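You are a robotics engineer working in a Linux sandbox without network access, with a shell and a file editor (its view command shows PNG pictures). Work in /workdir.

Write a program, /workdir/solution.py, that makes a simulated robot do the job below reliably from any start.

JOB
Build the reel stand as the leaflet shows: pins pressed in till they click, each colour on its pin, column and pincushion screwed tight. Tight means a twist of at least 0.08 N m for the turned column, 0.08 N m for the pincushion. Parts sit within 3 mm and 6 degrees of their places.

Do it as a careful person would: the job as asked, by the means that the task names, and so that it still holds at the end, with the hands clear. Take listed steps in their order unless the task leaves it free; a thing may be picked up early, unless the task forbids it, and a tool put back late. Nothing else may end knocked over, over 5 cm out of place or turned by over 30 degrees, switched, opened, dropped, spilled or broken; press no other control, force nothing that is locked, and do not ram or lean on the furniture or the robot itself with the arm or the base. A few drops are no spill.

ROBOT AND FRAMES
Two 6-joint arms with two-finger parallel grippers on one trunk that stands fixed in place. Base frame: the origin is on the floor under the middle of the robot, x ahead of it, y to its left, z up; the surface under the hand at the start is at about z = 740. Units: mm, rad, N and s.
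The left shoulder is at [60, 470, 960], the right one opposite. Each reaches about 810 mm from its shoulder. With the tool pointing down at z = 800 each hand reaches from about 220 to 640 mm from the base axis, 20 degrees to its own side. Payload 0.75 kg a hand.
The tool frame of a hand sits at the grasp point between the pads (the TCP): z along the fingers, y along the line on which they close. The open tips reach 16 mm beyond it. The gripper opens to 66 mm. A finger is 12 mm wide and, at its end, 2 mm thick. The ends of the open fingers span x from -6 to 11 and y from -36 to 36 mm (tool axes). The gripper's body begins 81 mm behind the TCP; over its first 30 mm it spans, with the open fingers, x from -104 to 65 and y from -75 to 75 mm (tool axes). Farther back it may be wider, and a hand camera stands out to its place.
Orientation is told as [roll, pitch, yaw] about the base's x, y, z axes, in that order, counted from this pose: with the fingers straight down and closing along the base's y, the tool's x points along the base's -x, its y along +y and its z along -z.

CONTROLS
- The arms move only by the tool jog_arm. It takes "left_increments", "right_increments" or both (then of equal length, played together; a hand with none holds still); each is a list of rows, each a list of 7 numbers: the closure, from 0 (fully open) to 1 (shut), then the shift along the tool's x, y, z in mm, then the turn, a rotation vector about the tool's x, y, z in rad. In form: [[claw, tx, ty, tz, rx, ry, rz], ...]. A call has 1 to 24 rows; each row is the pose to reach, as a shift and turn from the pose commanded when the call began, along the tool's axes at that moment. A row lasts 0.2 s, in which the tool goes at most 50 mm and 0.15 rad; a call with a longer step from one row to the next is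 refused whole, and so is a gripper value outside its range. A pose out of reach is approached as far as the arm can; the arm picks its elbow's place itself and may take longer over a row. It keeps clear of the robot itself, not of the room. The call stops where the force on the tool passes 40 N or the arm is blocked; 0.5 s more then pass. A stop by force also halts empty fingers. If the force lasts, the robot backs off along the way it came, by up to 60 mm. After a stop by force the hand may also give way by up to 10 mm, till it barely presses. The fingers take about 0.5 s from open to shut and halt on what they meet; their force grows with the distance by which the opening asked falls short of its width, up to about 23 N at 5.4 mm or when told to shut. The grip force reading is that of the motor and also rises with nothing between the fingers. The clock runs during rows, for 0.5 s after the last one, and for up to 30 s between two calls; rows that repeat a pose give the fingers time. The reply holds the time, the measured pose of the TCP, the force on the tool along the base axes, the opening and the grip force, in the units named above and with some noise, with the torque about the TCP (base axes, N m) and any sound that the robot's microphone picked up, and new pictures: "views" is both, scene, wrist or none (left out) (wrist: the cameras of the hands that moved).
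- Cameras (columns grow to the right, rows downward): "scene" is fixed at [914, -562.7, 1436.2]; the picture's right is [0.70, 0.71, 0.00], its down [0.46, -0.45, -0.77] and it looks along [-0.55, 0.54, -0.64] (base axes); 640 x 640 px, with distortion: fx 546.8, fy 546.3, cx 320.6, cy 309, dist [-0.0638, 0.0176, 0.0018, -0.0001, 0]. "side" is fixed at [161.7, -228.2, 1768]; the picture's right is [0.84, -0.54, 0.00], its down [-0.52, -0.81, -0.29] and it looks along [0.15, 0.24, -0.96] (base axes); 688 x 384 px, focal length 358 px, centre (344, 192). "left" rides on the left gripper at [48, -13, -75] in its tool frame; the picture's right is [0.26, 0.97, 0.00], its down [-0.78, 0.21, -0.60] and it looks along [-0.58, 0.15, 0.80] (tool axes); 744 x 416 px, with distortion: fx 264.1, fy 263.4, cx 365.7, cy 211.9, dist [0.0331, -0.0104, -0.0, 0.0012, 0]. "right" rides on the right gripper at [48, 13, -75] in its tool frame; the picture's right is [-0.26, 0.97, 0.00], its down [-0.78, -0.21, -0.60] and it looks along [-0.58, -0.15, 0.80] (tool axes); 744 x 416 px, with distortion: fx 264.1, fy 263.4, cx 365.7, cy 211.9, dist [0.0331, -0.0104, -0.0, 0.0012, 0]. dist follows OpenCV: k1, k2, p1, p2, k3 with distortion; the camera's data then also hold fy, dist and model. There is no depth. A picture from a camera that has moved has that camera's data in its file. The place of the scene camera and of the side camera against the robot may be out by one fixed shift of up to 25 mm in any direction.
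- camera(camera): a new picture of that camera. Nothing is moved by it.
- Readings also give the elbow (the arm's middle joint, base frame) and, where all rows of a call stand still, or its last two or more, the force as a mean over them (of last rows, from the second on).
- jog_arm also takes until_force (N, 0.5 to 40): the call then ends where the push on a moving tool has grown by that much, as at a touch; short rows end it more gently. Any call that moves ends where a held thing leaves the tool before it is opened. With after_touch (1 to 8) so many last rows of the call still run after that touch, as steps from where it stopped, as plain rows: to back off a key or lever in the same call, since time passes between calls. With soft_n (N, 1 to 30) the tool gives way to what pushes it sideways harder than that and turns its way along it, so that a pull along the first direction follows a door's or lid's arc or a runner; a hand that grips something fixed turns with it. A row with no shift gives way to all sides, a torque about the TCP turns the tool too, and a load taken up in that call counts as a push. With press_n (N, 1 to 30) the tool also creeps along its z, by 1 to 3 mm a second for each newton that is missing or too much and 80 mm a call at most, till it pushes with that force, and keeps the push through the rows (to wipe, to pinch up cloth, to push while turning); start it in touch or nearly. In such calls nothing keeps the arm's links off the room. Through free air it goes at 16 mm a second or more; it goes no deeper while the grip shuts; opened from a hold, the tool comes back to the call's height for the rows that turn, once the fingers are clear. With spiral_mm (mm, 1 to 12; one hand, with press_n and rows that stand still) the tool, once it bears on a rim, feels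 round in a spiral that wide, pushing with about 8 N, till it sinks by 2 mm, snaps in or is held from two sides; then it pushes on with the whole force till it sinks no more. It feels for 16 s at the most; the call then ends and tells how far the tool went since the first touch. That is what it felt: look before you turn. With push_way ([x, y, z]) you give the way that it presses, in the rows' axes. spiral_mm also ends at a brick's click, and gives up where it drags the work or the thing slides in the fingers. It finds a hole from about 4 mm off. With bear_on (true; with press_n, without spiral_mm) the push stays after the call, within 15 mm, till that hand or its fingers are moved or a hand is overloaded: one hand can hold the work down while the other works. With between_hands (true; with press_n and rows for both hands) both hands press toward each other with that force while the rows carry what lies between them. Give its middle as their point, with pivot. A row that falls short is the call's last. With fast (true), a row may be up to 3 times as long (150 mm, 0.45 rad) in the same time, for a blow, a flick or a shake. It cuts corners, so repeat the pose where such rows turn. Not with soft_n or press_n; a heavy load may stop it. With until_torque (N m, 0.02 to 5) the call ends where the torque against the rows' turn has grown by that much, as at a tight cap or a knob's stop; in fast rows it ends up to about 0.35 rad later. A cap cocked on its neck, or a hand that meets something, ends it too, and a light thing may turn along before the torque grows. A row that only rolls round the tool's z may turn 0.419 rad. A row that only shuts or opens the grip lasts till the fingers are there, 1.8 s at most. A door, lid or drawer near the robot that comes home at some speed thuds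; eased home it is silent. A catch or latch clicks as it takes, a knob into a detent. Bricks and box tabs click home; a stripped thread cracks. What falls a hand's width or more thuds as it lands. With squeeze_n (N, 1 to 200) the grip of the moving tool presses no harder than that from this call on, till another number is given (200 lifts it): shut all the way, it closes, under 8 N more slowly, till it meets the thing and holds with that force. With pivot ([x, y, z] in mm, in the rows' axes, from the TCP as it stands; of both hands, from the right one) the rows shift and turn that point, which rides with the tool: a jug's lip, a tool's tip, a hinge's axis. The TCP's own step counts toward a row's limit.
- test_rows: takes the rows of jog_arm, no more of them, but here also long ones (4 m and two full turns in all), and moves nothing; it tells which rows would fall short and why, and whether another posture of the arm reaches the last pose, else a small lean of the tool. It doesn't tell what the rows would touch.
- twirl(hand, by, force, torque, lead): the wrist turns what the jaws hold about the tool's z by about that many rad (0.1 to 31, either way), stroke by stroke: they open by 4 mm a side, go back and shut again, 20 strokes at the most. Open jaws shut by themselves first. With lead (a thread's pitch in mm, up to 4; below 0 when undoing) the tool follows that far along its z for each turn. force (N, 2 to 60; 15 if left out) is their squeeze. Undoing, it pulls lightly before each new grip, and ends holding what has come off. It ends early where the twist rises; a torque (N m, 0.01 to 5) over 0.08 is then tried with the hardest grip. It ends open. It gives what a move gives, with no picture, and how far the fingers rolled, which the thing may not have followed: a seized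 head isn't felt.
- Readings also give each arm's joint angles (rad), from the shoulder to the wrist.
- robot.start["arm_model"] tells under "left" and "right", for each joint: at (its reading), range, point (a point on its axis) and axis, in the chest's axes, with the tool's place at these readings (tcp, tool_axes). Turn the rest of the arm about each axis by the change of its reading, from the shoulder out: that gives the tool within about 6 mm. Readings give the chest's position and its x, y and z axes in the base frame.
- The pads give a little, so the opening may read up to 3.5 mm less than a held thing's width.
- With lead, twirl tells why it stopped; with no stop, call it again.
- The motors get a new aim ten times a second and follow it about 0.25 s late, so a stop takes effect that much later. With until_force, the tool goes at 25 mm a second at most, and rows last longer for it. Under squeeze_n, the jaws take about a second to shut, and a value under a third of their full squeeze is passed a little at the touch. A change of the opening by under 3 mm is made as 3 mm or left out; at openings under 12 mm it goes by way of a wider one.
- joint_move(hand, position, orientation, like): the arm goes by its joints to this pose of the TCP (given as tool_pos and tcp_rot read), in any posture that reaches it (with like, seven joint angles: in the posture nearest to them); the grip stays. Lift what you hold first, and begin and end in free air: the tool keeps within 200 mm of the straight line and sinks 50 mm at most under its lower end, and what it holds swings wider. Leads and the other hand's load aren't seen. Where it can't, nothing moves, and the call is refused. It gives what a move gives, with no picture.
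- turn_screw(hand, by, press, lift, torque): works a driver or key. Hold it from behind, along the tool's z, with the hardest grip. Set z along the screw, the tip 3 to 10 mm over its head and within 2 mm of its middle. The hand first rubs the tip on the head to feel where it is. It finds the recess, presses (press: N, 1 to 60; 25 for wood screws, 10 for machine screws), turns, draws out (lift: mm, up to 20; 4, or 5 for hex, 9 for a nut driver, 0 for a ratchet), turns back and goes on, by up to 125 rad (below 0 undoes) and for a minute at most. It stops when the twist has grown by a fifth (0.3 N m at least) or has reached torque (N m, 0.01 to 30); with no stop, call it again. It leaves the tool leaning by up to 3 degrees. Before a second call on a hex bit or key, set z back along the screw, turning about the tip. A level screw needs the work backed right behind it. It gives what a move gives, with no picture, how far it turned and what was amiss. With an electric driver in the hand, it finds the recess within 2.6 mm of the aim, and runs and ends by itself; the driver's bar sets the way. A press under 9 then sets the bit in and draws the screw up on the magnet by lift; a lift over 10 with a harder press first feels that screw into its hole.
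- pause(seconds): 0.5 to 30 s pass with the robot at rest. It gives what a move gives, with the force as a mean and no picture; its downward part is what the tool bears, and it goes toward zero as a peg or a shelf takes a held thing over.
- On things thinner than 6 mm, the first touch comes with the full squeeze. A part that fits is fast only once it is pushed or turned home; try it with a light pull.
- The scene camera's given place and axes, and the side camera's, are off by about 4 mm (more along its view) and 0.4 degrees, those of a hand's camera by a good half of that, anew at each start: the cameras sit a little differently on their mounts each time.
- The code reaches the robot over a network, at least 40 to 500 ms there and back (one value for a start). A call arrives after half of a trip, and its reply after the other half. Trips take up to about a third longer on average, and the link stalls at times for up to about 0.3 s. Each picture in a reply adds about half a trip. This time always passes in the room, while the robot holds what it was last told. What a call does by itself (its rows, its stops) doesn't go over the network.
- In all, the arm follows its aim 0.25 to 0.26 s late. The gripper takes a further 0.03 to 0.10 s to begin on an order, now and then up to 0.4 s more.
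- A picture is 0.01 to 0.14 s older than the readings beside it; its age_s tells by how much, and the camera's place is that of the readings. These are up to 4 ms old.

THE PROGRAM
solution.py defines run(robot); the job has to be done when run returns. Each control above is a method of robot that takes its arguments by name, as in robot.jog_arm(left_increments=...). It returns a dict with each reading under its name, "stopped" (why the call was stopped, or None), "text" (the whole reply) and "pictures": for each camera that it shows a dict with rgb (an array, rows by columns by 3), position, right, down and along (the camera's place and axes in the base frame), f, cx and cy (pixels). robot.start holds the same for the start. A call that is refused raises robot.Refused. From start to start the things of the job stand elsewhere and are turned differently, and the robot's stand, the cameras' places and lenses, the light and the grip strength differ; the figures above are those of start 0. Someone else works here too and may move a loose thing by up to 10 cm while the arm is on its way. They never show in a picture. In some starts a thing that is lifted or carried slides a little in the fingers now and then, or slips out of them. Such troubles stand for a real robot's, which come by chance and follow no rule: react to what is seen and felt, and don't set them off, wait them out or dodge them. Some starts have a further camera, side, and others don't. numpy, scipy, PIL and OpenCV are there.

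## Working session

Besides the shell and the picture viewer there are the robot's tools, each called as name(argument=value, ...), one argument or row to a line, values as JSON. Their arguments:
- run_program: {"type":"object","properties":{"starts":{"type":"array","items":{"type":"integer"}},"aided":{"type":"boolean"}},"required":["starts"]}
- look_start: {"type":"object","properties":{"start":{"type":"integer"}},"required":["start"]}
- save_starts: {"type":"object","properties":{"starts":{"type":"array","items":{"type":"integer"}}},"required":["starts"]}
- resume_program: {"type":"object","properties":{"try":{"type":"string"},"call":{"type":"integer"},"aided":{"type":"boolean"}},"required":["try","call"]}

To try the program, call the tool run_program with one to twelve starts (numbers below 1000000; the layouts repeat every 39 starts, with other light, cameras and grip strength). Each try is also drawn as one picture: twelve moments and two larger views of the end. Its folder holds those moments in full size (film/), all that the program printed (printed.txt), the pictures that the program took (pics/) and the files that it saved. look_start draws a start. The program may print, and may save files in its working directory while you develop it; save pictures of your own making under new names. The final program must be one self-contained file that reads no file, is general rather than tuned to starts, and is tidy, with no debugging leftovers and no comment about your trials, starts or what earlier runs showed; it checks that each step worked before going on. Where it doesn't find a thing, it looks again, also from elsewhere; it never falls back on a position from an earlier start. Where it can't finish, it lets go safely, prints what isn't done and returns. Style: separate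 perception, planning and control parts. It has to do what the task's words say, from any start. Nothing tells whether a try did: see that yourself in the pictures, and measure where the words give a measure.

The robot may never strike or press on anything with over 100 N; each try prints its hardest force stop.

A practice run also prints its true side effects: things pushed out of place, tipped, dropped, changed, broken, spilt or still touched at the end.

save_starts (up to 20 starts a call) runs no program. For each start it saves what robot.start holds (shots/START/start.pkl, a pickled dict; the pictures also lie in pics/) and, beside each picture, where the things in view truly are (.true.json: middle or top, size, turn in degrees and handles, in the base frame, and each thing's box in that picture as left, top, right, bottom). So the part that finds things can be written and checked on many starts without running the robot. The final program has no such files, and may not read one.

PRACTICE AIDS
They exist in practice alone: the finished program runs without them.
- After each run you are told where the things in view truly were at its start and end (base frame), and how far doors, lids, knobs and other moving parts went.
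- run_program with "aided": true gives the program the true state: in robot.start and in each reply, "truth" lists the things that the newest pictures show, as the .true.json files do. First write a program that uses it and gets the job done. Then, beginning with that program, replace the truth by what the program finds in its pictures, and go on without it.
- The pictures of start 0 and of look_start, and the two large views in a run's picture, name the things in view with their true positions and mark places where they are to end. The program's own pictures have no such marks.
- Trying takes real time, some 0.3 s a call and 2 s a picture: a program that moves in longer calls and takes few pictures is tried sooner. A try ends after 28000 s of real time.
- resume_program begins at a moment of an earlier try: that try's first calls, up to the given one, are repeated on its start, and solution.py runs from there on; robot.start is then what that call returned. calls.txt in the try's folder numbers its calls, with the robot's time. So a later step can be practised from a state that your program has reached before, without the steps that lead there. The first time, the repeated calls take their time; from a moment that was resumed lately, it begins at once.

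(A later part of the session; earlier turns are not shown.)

```bash
cd /workdir && sed -n 1420,1850p solution.py
```

```text
    for arm in arms:
        q = np.array([arm.calibration.joints(shift(z=z) @ tools) for z in (0, 20)])
        cost = strain(q).max(0) + misgiving(arm, q[0]) + 3 * np.maximum(tools[:, 2, 0], 0)
        cost = cost + np.where(lean < .62, 10 * lean ** 2, np.inf)
        options += [Hold(cost[i], arm, tools[i], 0.) for i in np.flatnonzero(np.isfinite(cost))]
    for hold in sorted(options, key=lambda hold: hold.cost):
        if clearance([shift(z=-3) @ hold.tool], 0., points)[0] > 6:
            return hold
    raise Trouble('no hand can press there')


def plan_view(arm, target, distance, points, avoid=()):
    """The cheapest posture in which the hand's camera sees the target from that far, away from the
    camera places to avoid; as (cost, joints)."""
    mount = arm.calibration.mount
    tools = (shift(*target) @ tool_poses(carry(mount, unit(np.array([0, .12, 1.])) * distance))).reshape(-1, 4, 4)
    cameras, q = tools @ mount, arm.calibration.joints(tools)
    cost = strain(q) + 3 * (np.arccos(-cameras[:, 2, 2]) - .55) ** 2 + np.where(cameras[:, 2, 2] > -.35, np.inf, 0)
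    for eye in avoid:
        cost = cost + 2 * np.exp(-(norm(cameras[:, :3, 3] - eye) / (.5 * distance)) ** 2)
    for i in np.argsort(cost)[:60]:
        if np.isfinite(cost[i]) and min(clearance([tools[i]], FULL_OPENING, points)[0], platform_gap(arm, q[i])) > 25:
            return cost[i], q[i]
    return np.inf, None


def plan_path(arm, end, opening, points, load=None):
    """Postures from the arm's own to end that keep clear of things, with the shoulder raised on the
    way no more than it takes."""
    start, raised, best = arm.q, np.array([0, -1., 0, 0, 0, 0]), (-np.inf, None)
    for a, b in sorted(itertools.product((0, .05, .12, .22, .36, .55), repeat=2), key=lambda ab: sum(ab) + max(ab)):
        corners = [start, start + a * raised, end + b * raised, end]
        path = np.vstack([np.linspace(p, q, int(norm((q - p) * (1, 1, .7, .4, .4, .2)) / .035) + 2)
                          for p, q in zip(corners, corners[1:])])
        tools = np.array([arm.calibration.tool(q) for q in path])
        room, at = clearance(tools, opening, points, load), tools[:, :3, 3]
        needed = np.minimum(room[0] - 2 + .2 * norm(at - at[0]), room[-1] - 2 + .2 * norm(at - at[-1]))
        lowest = (tools[:, 2, :3] @ np.vstack([FINGERTIPS, *([load.corners] if load else [])]).T).min(1) + at[:, 2]
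        away = np.minimum(norm((at - at[0])[:, :2]), norm((at - at[-1])[:, :2]))
        spare = min((room - np.minimum(needed, 16)).min(), np.where(away > 45, lowest - CRUISE - 10, 1).min())
        if spare > best[0]:
            best = spare, corners[1:]
        if spare > 0:
            break
    if best[0] < -8:
        raise Trouble('no free path')
    return best[1]


class Groping:
    """Where to try next for a hole, as an offset from where it is seen, given the tries that failed."""
    CELL = .2

    def __init__(self, capture):
        self.capture, self.offsets = capture, plane(*[np.arange(-30, 31) * self.CELL] * 2, 0)
        self.chance = (1 + (norm(self.offsets) / 1.6) ** 2) ** -2.5

    def failed_at(self, offset):
        self.chance *= 1 - .75 * np.exp(-(norm((self.offsets - offset)[..., :2]) / self.capture) ** 4)

    @property
    def next(self):
        worth = cv2.GaussianBlur(self.chance, (0, 0), .6 * self.capture / self.CELL)
        return self.offsets.reshape(-1, 3)[worth.argmax()]


# ====================================================================================== CONTROL

STIFFNESS = 1000 * np.array([60, 250, 200, 45, 75, 7])      # of the joints, N mm to the radian
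ROWS_A_CALL, SHIFT_A_ROW, TURN_A_ROW = 24, 28., .11
STILL = np.zeros(6)


def eased(count):
    """Shares of a way, row by row, that begin and end gently."""
    steps = np.minimum(np.minimum(np.arange(count) / 2 + .4, (np.arange(count)[::-1] + .6) ** 1.5 / 5), 1)
    return np.cumsum(steps) / steps.sum()


def rows_between(a, b):
    """How many rows it takes from one pose to the other at full pace."""
    twist = twist_between(a, b)
    return max(norm(twist[:3]) / SHIFT_A_ROW, norm(twist[3:]) / TURN_A_ROW)


class Arm:
    """Moves one arm so that its soft joints come to rest where they are wanted.

    q is the posture as read, wanted the one last asked for, and aim what the motors are told for it.
    troubled lists the postures in which the present step has gone wrong. The listener is told of each
    catch that is heard, and where the pads then are.
    """

    def __init__(self, robot, name, board, listener):
        self.robot, self.name, self.side, start = robot, name, 1 if name == 'right' else -1, robot.start
        chest = pose(np.transpose(start['chest axes']), start['chest position'])
        self.shoulder = chest @ shift(*start['arm_model'][name]['point'][1])
        self.calibration = Calibration(inv(board) @ self.shoulder, self.side)
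        self.parked = inverse(pose(DOWN, (260, 40 * self.side, 40)))
        self.claw, self.load, self.in_hand, self.troubled = 0., None, None, []
        self.trim, self.arrivals, self.listener = np.zeros(6), 0, listener
        self._read(start)
        self.aim = self.wanted = self.q

    def _read(self, reply):
        R = Rotation.from_euler('xyz', reply[self.name + '_tcp_rot']).as_matrix() @ DOWN
        self.reply, self.opening = reply, reply[self.name + '_opening']
        rough = np.delete(reply[self.name + '_joint angles'], 2) * (self.side, 1, 1, self.side, 1, self.side)
        fine = inverse(inv(self.shoulder) @ pose(R, reply[self.name + '_tool_pos']))
        self.q = fine if np.abs(fine - rough).max() < .02 else rough
        for sound in re.findall('snap|click|pop', str(reply.get('heard'))):
            self.listener(sound, carry(self.tool, PAD))

    @property
    def tool(self):
        return self.calibration.tool(self.q)

    @property
    def wanted_tool(self):
        return self.calibration.tool(self.wanted)

    @property
    def lag(self):
        """How far the pads are above where they are wanted."""
        return (self.tool - self.wanted_tool)[2] @ np.r_[PAD, 1]

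    @property
    def twist(self):
        """The torque, in N m, that resists a clockwise turn about the vertical."""
        return self.reply[self.name + '_ft_torque'][2]

    def call(self, control, **arguments):
        try:
            self._read(getattr(self.robot, control)(**arguments))
        except self.robot.Refused as refusal:
            raise Trouble(f'the {self.name} arm refused: {refusal}')

    def aim_for(self, q, way=STILL):
        """The aim that brings each joint to rest at q after moving up (1), down (-1) or not at all (0)."""
        reach = norm(forward(q)[0][:2, 3]) / 1000
        sag, friction = [0, .042 * reach, .006, 0, .002, 0], [.004, .024 * reach, .004, .001, .002, .003]
        return q - sag + way * friction + self.trim

    def set_posture(self, q):
        """Goes to q by the robot's own planning, which also tells what pose is commanded."""
        T = self.shoulder @ forward(self.aim_for(q))[0]
        self.call('joint_move', hand=self.name, position=T[:3, 3].tolist(),
                  orientation=Rotation.from_matrix(T[:3, :3] @ DOWN).as_euler('xyz').tolist())
        self.wanted, self.aim = q, self.aim_for(q)

    def send(self, aims, claws=None, look=False, **options):
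        """Plays the joint aims, a row each, or more where one is too far from the last."""
        rows, before = [], self.aim
        for aim, claw in zip(aims, [self.claw] * len(aims) if claws is None else claws):
            count = int(rows_between(forward(before)[0], forward(aim)[0]) / 1.3) + 1
            rows += [(claw, between) for between in np.linspace(before, aim, count + 1)[1:]]
            before = aim
        while rows:
            now, rows = rows[:ROWS_A_CALL], rows[ROWS_A_CALL:]
            steps = [(claw, inv(forward(self.aim)[0]) @ forward(aim)[0]) for claw, aim in now]
            steps = [np.r_[claw, T[:3, 3], rotvec(T[:3, :3])].tolist() for claw, T in steps]
            self.call('jog_arm', **{self.name + '_increments': steps}, views='wrist' if look and not rows else 'none',
                      **options)
            self.claw, self.aim = now[-1]
            if self.reply['stopped'] or 'out of reach' in self.reply['text']:
                self.aim = self.wanted = self.q
                raise Trouble(f'the {self.name} arm was stopped: {self.reply["stopped"] or "out of reach"}')

    def follow(self, path, look=False):
        """Moves through the postures of path, taking up each joint's play before it turns back."""
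        path = np.vstack([self.wanted, path])
        ways = np.sign(np.diff(path, axis=0)) * (np.abs(np.diff(path, axis=0)) > 1e-5)
        ways[:, np.ptp(path, axis=0) < 1e-3] = 0
        self.wanted = path[-1]
        self.send([self.aim_for(q, way) for q, way in zip(path, [ways[0], *ways])], look=look)

    def travel(self, corners, look=False):
        """Moves briskly through the given postures."""
        self.trim, self.arrivals, self.wanted = np.zeros(6), 0, self.q
        corners = [self.q, *corners]
        dense = np.vstack([np.linspace(p, q, 12) for p, q in zip(corners, corners[1:])])
        poses = [forward(q)[0] for q in dense]
        rows = np.r_[0, np.cumsum([rows_between(a, b) + 1e-9 for a, b in zip(poses, poses[1:])])]
        at = eased(int(rows[-1]) + 4) * rows[-1]
        self.follow(np.transpose([np.interp(at, rows, joint) for joint in dense.T]), look)

    def line(self, tool, pace):
        """Postures on the straight line to this tool pose, about pace mm apart."""
        start = self.wanted_tool
        twist = twist_between(start, tool)
        count = int(max(norm(twist[:3]) / pace, norm(twist[3:]) / .06)) + 3
        return self.checked(self.calibration.joints(np.array([nudge(start, share * twist) for share in eased(count)])))

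    def around(self, axis, tool, angles, heights):
        """Postures that carry this tool pose round the vertical through the point axis."""
        path = self.calibration.joints(np.array([shift(*axis + UP * z) @ spin(angle) @ shift(*-axis) @ tool
                                                 for angle, z in zip(angles, heights)]))
        return self.checked(path)

    def checked(self, path):
        if not np.isfinite(path).all() or np.abs(np.diff(np.vstack([self.wanted, path]), axis=0)).max() > .6:
            raise Trouble(f'the {self.name} arm cannot reach there')
        return path

    def glide(self, tool, look=False, pace=10.):
        self.follow(self.line(tool, pace), look)

    def lower(self, step, expected=False):
        """Goes down by step; tells whether the hand then bears on something, which takes less to tell
        where a touch is expected."""
        lag = self.lag
        self.glide(shift(z=-step) @ self.wanted_tool, pace=2.5)
        return self.lag > 5.5 or self.lag - lag > 2 and (expected or self.lag > 2.6)

    def approach(self, tool, back, look=False):
        """Comes slowly to a tool pose in free air, from that pose shifted by back. Every joint arrives
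        from the same side each time, so what it misses by is made up for from then on."""
        end, lead_in = self.calibration.joints(tool), self.line(shift(*back) @ tool, 14)
        way = lead_in[-1] - end
        way = np.where(np.abs(way) < .006, .006, way)
        self.follow(np.vstack([lead_in[:-2], end + np.outer((1, .6, .3, .12, 0), way)]), look)
        self.arrivals += 1
        self.trim = self.trim - np.clip(self.q - end, -.015, .015) * max(1 / (self.arrivals + .3), .3)

    def hold(self, opening=None, look=False, **options):
        """Stays where it is while the fingers go to this opening."""
        claw = self.claw if opening is None else 1 - opening / FULL_OPENING
        self.send([self.aim] * 2, [claw, claw], look, **options)

    def push(self, force, look=False):
        """Stays in the wanted posture while the pads push with this force."""
        torques = self.calibration.jacobian(self.wanted, carry(self.wanted_tool, PAD))[:3].T @ force
        aim = self.aim_for(self.wanted) + torques / STIFFNESS
        self.send([(self.aim + aim) / 2, aim, aim, aim], look=look)

    def relax(self, opening=None):
        """Stops pushing on what the hand touches, then takes the fingers to this opening."""
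        self.wanted = self.q
        aim, claw = self.aim_for(self.q), self.claw if opening is None else 1 - opening / FULL_OPENING
        self.send([aim] * 4, [self.claw] * 2 + [claw] * 2)

    def retreat(self, way):
        """Backs out along the way, as far as the arm reaches, and makes sure of what is commanded."""
        self.wanted = self.q
        for share in (1, .6, .3):
            if np.isfinite(self.calibration.joints(shift(*share * way) @ self.tool)).all():
                self.glide(shift(*share * way) @ self.tool, pace=8)
                break
        self.set_posture(self.wanted)


# ====================================================================================== THE JOB

THREAD_PITCH, THREAD_LENGTH = 1., 4.
TRIES_AT_A_HOLE, TRIES_AT_A_STEP = 8, 8
TIGHT = .17                     # N m: the twist that is asked for, on top of the joints' own friction
SCREW_GRIP = 700.               # N mm: squeeze times width, so that the pads slip before a thread strips
ANY_SQUEEZE = 200.


class Handler:
    """Finds, picks up and puts down the parts.

    places tells where those sit that are not simply loose, and done holds the names of the finished steps.
    """

    def __init__(self, robot):
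        self.robot, self.scene = robot, Scene()
        self.places, self.brought, self.done = {}, set(), set()
        self.arms, self.busy, self.fixed_camera, self.pictures, self.eyes = [], None, None, [], []
        self.lay_out()

    def lay_out(self):
        """The pins' holders, and the places that the leaflet gives the pins and the other parts."""
        scene, base, tier = self.scene, self.scene.base, self.scene.tier
        self.holders = [Place(scene.board, shift(*at), HOLDER_TOP, 1.1) for at in HOLDERS]
        self.sockets = {colour: Place(base, shift(*socket_at(corner), PIN_SEAT), BOSS_TOP - PIN_SEAT, 1.,
                                      name=f'pin for the {colour} reel') for colour, corner in LARGE_REELS.items()}
        rod, pin_top = scene.column.height - SHOULDER_OF_COLUMN, PIN_SEAT + scene.pins[0].height
        self.goals = {
            scene.column: Place(base, shift(z=COLUMN_SEAT), STUD_TOP - COLUMN_SEAT, 1.2, screwed=True),
            tier: Place(base, shift(z=TIER_SEAT), rod, 1.5),
            scene.thimble: Place(tier, shift(*peg_at(THIMBLE_CORNER), TIER_TOP + 1), WOODEN_PEG_TOP - TIER_TOP, 2.),
            scene.cushion: Place(base, shift(z=TIER_SEAT + HUB_TOP), rod - HUB_TOP, 1.5, screwed=True)}
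        for colour, corner in LARGE_REELS.items():
            seat = shift(*socket_at(corner), BOSS_TOP)
            self.goals[scene.reels[colour]] = Place(base, seat, pin_top - BOSS_TOP, 2., slides=True)
        for colour, corner in SMALL_REELS.items():
            seat = shift(*peg_at(corner), TIER_TOP)
            self.goals[scene.reels[colour]] = Place(tier, seat, BRASS_PEG_TOP - TIER_TOP, 2., slides=True)

    # ----- keeping track

    def empty_holes(self):
        return [place for place in [*self.holders, *self.sockets.values()] if place not in self.places.values()]

    def note_in(self, part, place):
        self.places[part] = place
        if place.holder is not self.scene.board:
            self.scene.holders[part] = place.holder

    def note_out(self, part):
        self.scene.holders.pop(part, None)
        self.done.discard(part.name)
        if part in self.places:
            self.done.discard(self.places.pop(part).name)

    def lose(self, part):
        part.hint, part.T = part.T, None
        self.note_out(part)

    def hear(self, sound, where):
        """A socket takes its pin with a snap and lets go of it with a pop."""
        socket = min(self.sockets.values(), key=lambda socket: norm(socket.T[:3, 3] - where))
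        if sound == 'pop':
            self.done.discard(socket.name)
        else:
            self.done.add(socket.name)

    # ----- moving about

    def obstacles(self, *but):
        missing = [part for part in self.scene.parts if part.T is None and part.hint is not None]
        return np.vstack([surface(self.scene.known(*but))] + [carry(part.hint, part.skin) for part in missing])

    def travel(self, arm, q, opening=None, look=True):
        """Takes the arm to a posture, once the other one is out of the way."""
        if self.busy is not arm:
            self.park()
        self.busy = arm
        if not np.isfinite(q).all():
            raise Trouble(f'the {arm.name} arm cannot reach there')
        load = arm.load and envelope(arm.load, arm.in_hand)
        corners = plan_path(arm, q, max(arm.opening, opening or 0), self.obstacles(arm.load), load)
        if opening is not None:
            arm.claw = 1 - opening / FULL_OPENING
        arm.travel(corners, look)

    def travel_to(self, arm, tool, opening=None):
        self.travel(arm, arm.calibration.joints(tool), opening)

    def park(self):
        if self.busy:
            self.travel(self.busy, self.busy.parked, look=False)
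        self.busy = None

    # ----- finding the parts

    def overview(self):
        return Picture(self.robot.camera(camera='scene')['pictures']['scene'])

    def find_stand(self):
        """Finds the mat with the stand's base, measures the hand cameras' mounts and parks the arms."""
        picture = self.overview()
        board, quality = find_board(picture, self.scene.known())
        if quality < .25:
            raise Trouble('the mat is not to be made out')
        self.fixed_camera = picture.T
        self.arms = self.arms or [Arm(self.robot, name, board, self.hear) for name in ('left', 'right')]
        for arm in self.arms:
            picture = Picture(self.robot.start['pictures'][arm.name])
            arm.calibration.mount, _ = measure_mount(picture, arm.calibration.mount, arm.opening)
            arm.set_posture(arm.parked)

    def view(self, target, distance, arms=None, avoid=()):
        """Takes a picture of the target with the hand that does it most easily."""
        plans = [(*plan_view(arm, np.array(target, float), distance, self.obstacles(), avoid), arm)
                 for arm in arms or self.arms]
        cost, q, arm = min(plans, key=lambda plan: plan[0] + .7 * (plan[2] is not self.busy))
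        if np.isfinite(cost):
            self.travel(arm, q, FULL_OPENING)
            self.pictures.append(self.scene.see(arm)[0])

    def survey(self):
        """Looks all over the mat with the fixed camera and with both hands, from new places each time."""
        self.park()
        self.pictures = [self.overview()]
        self.pictures[0].T = self.fixed_camera
        self.pictures[0].balance(self.scene.known())
        for arm in self.arms:
            for x, y, distance in ((-40, 60, 290), (-130, 130, 250), (-130, 310, 250), (20, 260, 270)):
                self.view((x, -arm.side * y, 0), distance, [arm], self.eyes)
        self.eyes = [picture.eye for picture in self.pictures]

    def find(self, part):
        """Searches the pictures at hand for a missing part: in the places made for it, then all over."""
        others, options = self.scene.known(part), []
        seats = self.empty_holes() if part.slim else [self.goals[part]] if part in self.brought else []
        for seat in seats:
            part.T = seat.T
            options.append((agreement(part, self.pictures, others), seat))
        share, seat = max(options, key=lambda option: option[0], default=(0, None))
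        if share > .3:
            part.T = seat.T
            self.note_in(part, seat)
        else:
            share, T = search(part, self.pictures, others)
            part.T, part.hint = T if share > .29 else None, T if share > .12 else part.hint

    def look_round(self, part):
        """Looks for a missing part from several sides of where it is suspected."""
        spot, self.pictures = carry(part.hint, UP * part.height / 2) * (1, 1, .5), []
        for distance in (270, 220, 300):
            if part.T is None:
                self.view(spot, distance, avoid=[picture.eye for picture in self.pictures])
                if len(self.pictures) > 1:
                    self.find(part)

    def locate(self, part):
        """Makes sure that it is known where the part is."""
        if part.T is None and part.hint is not None:
            self.look_round(part)
        if part.T is None:
            self.survey()
            self.find(part)
        if part.T is None:
            raise Trouble(f'the {part.name} is nowhere to be seen')

    def find_parts(self):
        """Finds the leaflet's easel and as many parts as can be seen; the others are looked for in their turn."""
        self.survey()
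        self.scene.easel.T = find_easel(self.pictures)
        for part in self.scene.parts:
            if part.T is None:
                self.find(part)
        for part in self.scene.parts:
            if part.T is None and part.hint is not None:
                self.look_round(part)

    def sight(self, arm, part, cov=None):
        """Measures a part in the hand's newest picture, which it gives. The part is lost if it is not
```

```bash
cd /workdir && sed -n 1850,2290p solution.py
```

```text
        """Measures a part in the hand's newest picture, which it gives. The part is lost if it is not
        where it should be. A pin in a hole can only stand upright there."""
        if part.slim and part in self.places:
            picture, edges_agree = self.scene.see(arm)[0], False
            part.T = self.places[part].T
        else:
            picture, result = self.scene.see(arm, {part: part.cov + spread(.3, .005) if cov is None else cov})
            edges_agree = result.counts[part] < 8 or result.qualities[part] > .25
        share = None if edges_agree else support(picture, part, self.scene.known(part))
        if share is not None and share < .2:
            self.lose(part)
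            raise Trouble(f'the {part.name} is not where it was')
        return picture

    # ----- picking up

    def reach_for(self, part, hop):
        """Brings the hand up to the part and measures it; tells whether it lies as was planned for."""
        self.travel_to(hop.arm, hop.pick @ shift(z=-BACK_OFF), opening_for(part))
        if part in self.places:
            self.sight(hop.arm, part, spread(.3, (.02, .02, .01)))
            return True
        picture, others, expected = self.scene.see(hop.arm)[0], self.scene.known(part), part.T
        spot = part.middle * (1, 1, 0)
        witnesses = clearest(self.pictures, part, spot, others) if part.shiny else []
        share, part.T, cov = settle(part, picture, others, spot, witnesses)
        if share < .27:
            part.T = expected
            self.lose(part)
            raise Trouble(f'the {part.name} is not where it was')
        self.sight(hop.arm, part, cov)
        change = twist_between(hop.seen_at, nearest_equal(part, part.T, hop.seen_at))
        return norm(change[:3]) < 12 and norm(change[3:]) < .25

    @staticmethod
    def close_in(arm, tool_for, measure, tolerance=(1.5, 1., 1.5)):
        """Brings the open fingers round a part. tool_for() gives the pose for that as now believed, and
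        measure() takes in a new picture."""
        for _ in range(4):
            tool = tool_for()
            if (np.abs(carry(inv(arm.tool) @ tool, PAD) - PAD) < tolerance).all():
                break
            arm.approach(tool, -14 * tool[:3, 2], look=True)
            measure()

    @staticmethod
    def grips(arm, part):
        return max(part.grip_width - 7, 2.5) < arm.opening < part.grip_width + 3

    def measure_grip(self, arm, part, reference):
        """The pose in the hand of a part that the fingers have just centred between them."""
        if part.slim:
            self.scene.see(arm)
        held = inv(arm.tool) @ nearest_equal(part, part.T, reference)
        middle = carry(held, UP * part.grip_height) * (1, 0, 1)
        held = pose(aligned(held, unit(held[:3, 2] * (1, 0, 1)))[:3, :3], middle) @ shift(z=-part.grip_height)
        if part.slim:
            return held
        part.T, across = arm.tool @ held, unit(arm.tool[:3, 1] * (1, 1, 0))
        play = spread((.6, .4, .15), (.01, .008, .01), np.c_[np.cross(across, UP), across, UP])
        return inv(self.scene.see(arm, {part: play})[0].fingers.T) @ part.T

    def pick(self, part, hop):
        arm, grip, place = hop.arm, inv(hop.seen_at) @ hop.pick, self.places.get(part)
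        self.close_in(arm, lambda: off_the_floor(nearest_equal(part, part.T, hop.seen_at) @ grip, opening_for(part)),
                      partial(self.sight, arm, part))
        arm.hold(0., look=True, squeeze_n=ANY_SQUEEZE)
        if not self.grips(arm, part):
            self.lose(part)
            raise Trouble(f'the fingers missed the {part.name}')
        self.note_out(part)
        arm.in_hand = self.measure_grip(arm, part, hop.seen_at)
        arm.load, arm.wanted = part, arm.q
        arm.glide(shift(z=place.entry + 3 if place else 6) @ arm.tool, pace=4)
        arm.glide(shift(z=36) @ arm.wanted_tool, look=True)
        self.see_load(arm)

    # ----- putting down

    def see_load(self, arm, swayed=False):
        """Takes in the hand's newest picture, and how the load now sits in the fingers."""
        if not self.grips(arm, arm.load):
            raise Trouble(f'the {arm.load.name} slipped out')
        picture, _ = self.scene.see(arm)
        track_load(picture, self.scene.known(), arm.load, swayed)
        arm.in_hand = inv(picture.fingers.T) @ arm.load.T

    @staticmethod
    def miss(arm, place):
        """How far the load's underside is from its seat."""
        return (arm.tool @ arm.in_hand)[:3, 3] - place.T[:3, 3]

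    @staticmethod
    def tool_over(arm, place, offset):
        """The tool pose, nearest to the present one, that has the load at this offset from its entry."""
        T = shift(*offset + UP * place.entry) @ place.T
        return nearest_equal(arm.load, T, arm.tool @ arm.in_hand) @ inv(arm.in_hand)

    def plan_put(self, arm, place):
        return Station(arm.load, place, [arm], self.obstacles(arm.load), .3, arm.in_hand).check().best()

    def line_up(self, arm, place, offset):
        """Brings the load to just over its place, aside by the offset."""
        for k in range(5):
            arm.approach(self.tool_over(arm, place, offset + 3 * UP), 13 * UP, look=k == 0)
            if k == 0:
                self.see_load(arm)
            if norm((self.miss(arm, place) - offset)[:2]) < .55 * place.capture ** .7 * max(1, k - 1):
                break

    def sink(self, arm, place):
        """Lowers the load till something bears it, or till it can slide down the rest of the way; gives
        how far from its seat it then is."""
        while True:
            before = self.miss(arm, place)
            free_run = 4 < before[2] < place.entry - 4.5 and not place.screwed and arm.lag < 2
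            step = np.clip(before[2] - 2.5, 3, 9) if free_run else 3
            if place.slides:
                step = np.clip(before[2] - place.entry + place.depth, 1.5, 3)
            borne = arm.lower(step, expected=before[2] < 1.5)
            height = self.miss(arm, place)[2]
            if borne or height < (place.entry - 2.5 if place.slides else -8):
                return np.r_[before[:2], height]

    def put(self, arm, place):
        """Brings the load to its place and feels it into it; gives how it is then held."""
        hold, groping, drift = self.plan_put(arm, place), Groping(place.capture), np.zeros(3)
        if not np.isfinite(hold.cost):
            raise Trouble(f'the {arm.load.name} cannot be put there as it is held')
        self.travel_to(arm, shift(z=place.depth + HEADROOM) @ hold.tool)
        self.see_load(arm)
        if place is self.goals.get(arm.load):
            self.brought.add(arm.load)
        inside = place.entry - 2.5 if place.slides else THREAD_LENGTH + 3 if place.screwed else 4.5
        for _ in range(TRIES_AT_A_HOLE):
            offset = groping.next
            self.line_up(arm, place, offset - drift)
            miss = self.sink(arm, place)
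            if miss[2] < inside:
                return hold
            groping.failed_at(miss)
            drift = drift + .5 * np.clip(miss - offset, -2, 2) * (1, 1, 0)
            arm.glide(self.tool_over(arm, place, HEADROOM * UP), look=True, pace=6)
            self.see_load(arm, swayed=True)
        raise Trouble(f'the {arm.load.name} does not go in')

    def hand_over(self, arm, place):
        """Notes that the load now belongs to its place, whatever the fingers do."""
        part, arm.load = arm.load, None
        part.T = arm.tool @ arm.in_hand
        if place.entry:
            part.T = nearest_equal(part, place.T, part.T)
            self.note_in(part, place)

    @staticmethod
    def withdraw(arm, part):
        """Lets go of the part and backs away from it."""
        arm.relax(opening_for(part))
        arm.glide(arm.wanted_tool @ shift(z=-BACK_OFF), look=True)

    def relays(self, part):
        """The places where a part can wait for another grip."""
        return free_spots(part, self.scene.board, self.obstacles(part)) + (self.empty_holes() if part.slim else [])

    def plan(self, part, goal):
        start = self.places.get(part, Place(self.scene.board, part.T))
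        relays = [place for place in self.relays(part) if place is not goal]
        planner = partial(plan_hop, part, start, goal, relays, self.arms, self.obstacles(part))
        hop = planner(leeway=0.)
        return hop if np.isfinite(hop.cost) else planner(leeway=.2)

    def bring(self, part, goal):
        """Takes the part to the goal, by as many hops as it needs, and leaves the fingers shut on it."""
        for _ in range(7):
            hop = self.plan(part, goal)
            if not np.isfinite(hop.cost):
                self.lose(part)
                raise Trouble(f'no grip brings the {part.name} to its place')
            if self.reach_for(part, hop):
                self.pick(part, hop)
                hold = self.put(hop.arm, hop.place)
                self.hand_over(hop.arm, hop.place)
                if hop.place is goal:
                    return hold
                self.withdraw(hop.arm, part)
        raise Trouble(f'the {part.name} does not get to its place')

    def recover(self):
        """After trouble: gets the hand free and empty."""
        arm = self.busy
        part = arm.load
        if part and not self.grips(arm, part):
            part.T, arm.load = arm.tool @ arm.in_hand, None
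            self.lose(part)
        if not arm.load:
            arm.relax(min(arm.opening + 2 * FINGER_GAP, FULL_OPENING) if arm.claw == 1 else None)
            arm.retreat(-BACK_OFF * arm.tool[:3, 2])
            return
        arm.retreat(50 * UP)
        for place in sorted(self.relays(part), key=lambda place: norm(place.T[:3, 3] - arm.tool[:3, 3])):
            if np.isfinite(self.plan_put(arm, place).cost):
                self.put(arm, place)
                self.hand_over(arm, place)
                self.withdraw(arm, part)
                return
        self.set_down()

    def set_down(self):
        """The last resort: lowers the load where it is till something bears it, and lets go."""
        arm = self.busy
        while not arm.lower(6):
            pass
        part, arm.load = arm.load, None
        part.T = arm.tool @ arm.in_hand
        self.lose(part)
        self.withdraw(arm, part)


class Builder(Handler):
    """Does the leaflet's steps and checks each of them."""
    tier_tolerance = .03

    def set_in(self, part, goal):
        """Puts a part in its place, lets go and looks whether it sits there."""
        self.locate(part)
        if self.places.get(part) is goal:
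            return
        arm = self.bring(part, goal).arm
        if goal.slides:
            arm.hold(opening_for(part))
        self.withdraw(arm, part)
        picture, _ = self.scene.see(arm)
        if not part.slim and is_perched(picture, self.scene.known(), part, goal.entry):
            self.note_out(part)
            self.places[part] = Place(goal.holder, inv(goal.holder.T) @ part.T, goal.entry)
            raise Trouble(f'the {part.name} has not gone down')
        self.sight(arm, part, spread((.2, .2, .5), (.005, .005, .02)))

    def press_home(self, pin, socket, *under):
        """Presses the pin down with the shut fingertips till it clicks, past what is under its top."""
        hold = plan_press(carry(pin.T, UP * pin.height), self.arms, self.obstacles(pin, *under))
        arm = hold.arm

        def over(height):
            return pose(hold.tool[:3, :3], carry(pin.T, UP * pin.height) + UP * height) @ shift(*-FINGERTIPS)

        def gap():
            return (arm.tool - over(0))[:3, 3]

        def measure():
            picture = self.scene.see(arm)[0] if under else self.sight(arm, pin)
            if not under and any(other.troubled for other in self.arms):
                find_lean(picture, self.scene.known() + [picture.fingers], pin)

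        self.travel_to(arm, over(18), 0.)
        measure()
        for _ in range(6):
            arm.approach(over(3), 13 * UP)
            if norm(gap()[:2]) < 1:
                while not arm.lower(3, expected=gap()[2] < 1.5) and gap()[2] > -5:
                    pass
                if abs(gap() @ arm.tool[:3, 1]) < 1.5 and gap()[2] > -5:
                    break
        arm.wanted = arm.q
        for force in range(10, 39, 4):
            if socket.name in self.done or gap()[2] < -5:
                break
            arm.push(-UP * force)
        bore_it = gap()[2] > -5
        arm.push(np.zeros(3))
        arm.glide(over(25), look=True)
        measure()
        if socket.name not in self.done and not (under and bore_it):
            raise Trouble('the pin did not click')

    def fit_pin(self, colour):
        """Sets a pin in the socket for this colour and presses it home, also anew under its reel."""
        socket, reel = self.sockets[colour], self.scene.reels[colour]
        for pin in self.scene.pins:
            self.locate(pin)
        if socket in self.empty_holes():
            spare = [pin for pin in self.scene.pins if self.places.get(pin) not in self.sockets.values()]
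            self.set_in(min(spare, key=lambda pin: self.plan(pin, socket).cost), socket)
        if socket.name not in self.done:
            pin = next(pin for pin, place in self.places.items() if place is socket)
            self.press_home(pin, socket, *[reel] * (reel in self.places))

    @staticmethod
    def stroke(arm, axis, arc):
        """Turns what the fingers hold clockwise, by arc or till it resists; gives how far that was."""
        start, arm.wanted, pieces = arm.tool, arm.q, int(arc / .8) + 1
        for piece in range(pieces):
            angles = (piece + eased(9)) * arc / pieces
            arm.follow(arm.around(axis, start, -angles, -1 - THREAD_PITCH * angles / (2 * np.pi)))
            if arm.twist > TIGHT:
                break
        return angles[-1]

    def take_hold(self, part, screwed=False):
        """Brings a hand up to a part on the stand's axis, to turn it there; gives the hold and the grip."""
        now = Place(self.scene.base, inv(self.scene.base.T) @ part.T, screwed=screwed)
        hold = Station(part, now, self.arms, self.obstacles(part)).check().best()
        if not np.isfinite(hold.cost):
            raise Trouble(f'no hand can turn the {part.name}')
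        self.travel_to(hold.arm, hold.tool @ shift(z=-BACK_OFF), opening_for(part))
        return hold, inv(now.T) @ hold.tool

    def grip_to_turn(self, arm, part, tool_for, measure):
        self.close_in(arm, tool_for, measure, (2.5, 2, 3))
        arm.hold(0., look=part.keyed, squeeze_n=SCREW_GRIP / part.grip_width)
        if not self.grips(arm, part):
            raise Trouble(f'the fingers missed the {part.name}')

    def screw_on(self, part, goal):
        """Sets a part on its thread and turns it, stroke by stroke, till it is down and tight."""
        self.locate(part)
        if self.places.get(part) is not goal:
            hold = self.bring(part, goal)
            self.stroke(hold.arm, goal.T[:3, 3], hold.arc)
            part.T = shift(z=THREAD_LENGTH) @ goal.T
            self.withdraw(hold.arm, part)

        def note_height(change=0.):
            part.T = shift(z=np.clip((part.T - goal.T)[2, 3] + change, 0, THREAD_LENGTH + 1)) @ goal.T

        def measure(play=.4):
            self.sight(arm, part, spread((.1, .1, play), .002))
            note_height()

        note_height()
        (_, arm, _, arc), grip = self.take_hold(part, screwed=True)
        measure(1.)
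        turned = tight = 0
        while tight < 2 and turned < 2 * np.pi * (THREAD_LENGTH + 1.5) / THREAD_PITCH:
            self.grip_to_turn(arm, part, lambda: part.T @ grip, measure)
            angle = self.stroke(arm, goal.T[:3, 3], arc)
            turned, resists = turned + angle, arm.twist > TIGHT
            note_height(0 if resists else -THREAD_PITCH * angle / (2 * np.pi))
            arm.relax(opening_for(part))
            angles = angle * (eased(int(angle / .11) + 4) - 1)
            arm.follow(arm.around(goal.T[:3, 3], part.T @ grip, angles, 0 * angles), look=True)
            measure()
            tight = tight + 1 if resists and (part.T - goal.T)[2, 3] < 2 else 0
        self.withdraw(arm, part)
        if tight < 2:
            raise Trouble(f'the {part.name} does not get tight')

    def square_tier(self):
        """Turns the tier on the column till its pegs stand as the leaflet shows, making up for what the
        last turn fell short by. The more tries that takes, the more of the allowed error is put up with."""
        scene, tier, shortfall = self.scene, self.scene.tier, 0.
        for _ in range(4):
            if abs(scene.tier_turn) < self.tier_tolerance:
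                return
            self.tier_tolerance = min(self.tier_tolerance + .005, .07)
            (_, arm, _, _), grip = self.take_hold(tier)
            scene.see(arm)
            self.grip_to_turn(arm, tier, lambda: tier.T @ grip, partial(scene.see, arm))
            scene.see(arm)
            start, arm.wanted, angles = arm.tool, arm.q, eased(7) * np.clip(-scene.tier_turn - shortfall, -.5, .5)
            arm.follow(arm.around(tier.T[:3, 3], start, angles, 0 * angles))
            scene.turn_tier(scene.tier_turn + twist_between(start, arm.tool)[5])
            self.withdraw(arm, tier)
            scene.see(arm)
            shortfall = shortfall + .8 * scene.tier_turn if abs(scene.tier_turn) < .15 else 0.
        if abs(scene.tier_turn) > self.tier_tolerance:
            raise Trouble('the upper tier does not stay at its turn')

    def inspect(self, parts):
        """Looks at the stand from several sides, to see that these parts still sit in their places."""
        self.pictures = []
        for _ in range(3):
            self.view(np.mean([part.middle for part in parts], axis=0), 240,
                      avoid=[picture.eye for picture in self.pictures])
        for part in parts:
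            shares = [support(picture, part, self.scene.known(part)) for picture in self.pictures]
            if max((share for share in shares if share is not None), default=1) < .15:
                self.lose(part)
                raise Trouble(f'the {part.name} has left its place')

    def steps(self):
        """What there is to do, by name and in the leaflet's order; of like steps, the farthest come first."""
        scene, goals = self.scene, self.goals
        large, small = (sorted(plan, key=lambda colour: (-plan[colour][0], plan[colour][1]))
                        for plan in (LARGE_REELS, SMALL_REELS))
        lower, upper = [scene.reels[colour] for colour in large], [scene.reels[c] for c in small] + [scene.thimble]

        def fitting(*parts):
            return {part.name: partial(self.screw_on if goals[part].screwed else self.set_in, part, goals[part])
                    for part in parts}

        return {'finding the stand': self.find_stand, 'finding the parts': self.find_parts,
                **{self.sockets[colour].name: partial(self.fit_pin, colour) for colour in large},
                **fitting(scene.column, *lower), 'check of the large reels': partial(self.inspect, lower),
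                **fitting(scene.tier), 'turn of the bare tier': self.square_tier,
                **fitting(*upper), 'turn of the loaded tier': self.square_tier,
                **fitting(scene.cushion), 'check of the whole': partial(self.inspect, lower + upper)}

    def undone(self):
        return [name for name in self.steps() if name not in self.done]

    def attempt(self, name, step, troubled):
        """Does a step, after trouble with the hand freed first; tells whether it worked."""
        try:
            if troubled and self.busy:
                self.recover()
            step()
        except (Trouble, ValueError) as trouble:
            print(f'{name}: {trouble}')
            if self.busy:
                self.busy.troubled.append(self.busy.q)
            return False
        self.done.add(name)
        for arm in self.arms:
            arm.troubled = []
        return True

    def build(self):
        """Always takes the first step that is not done, till none is left or one keeps failing. Then
        takes the hands away."""
        tries, worked = Counter(), True
        while self.undone() and tries[self.undone()[0]] < TRIES_AT_A_STEP:
            name = self.undone()[0]
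            tries[name] += 1
            worked = self.attempt(name, self.steps()[name], not worked)
        for _ in range(3):
            worked = self.attempt('taking the hands away', self.park, not worked)
            if worked:
                return
        if self.busy.load:
            self.attempt('letting go', self.set_down, False)


def run(robot):
    builder = Builder(robot)
    builder.build()
    print('Not done: ' + ', '.join(builder.undone()) if builder.undone() else 'The reel stand is built.')
```

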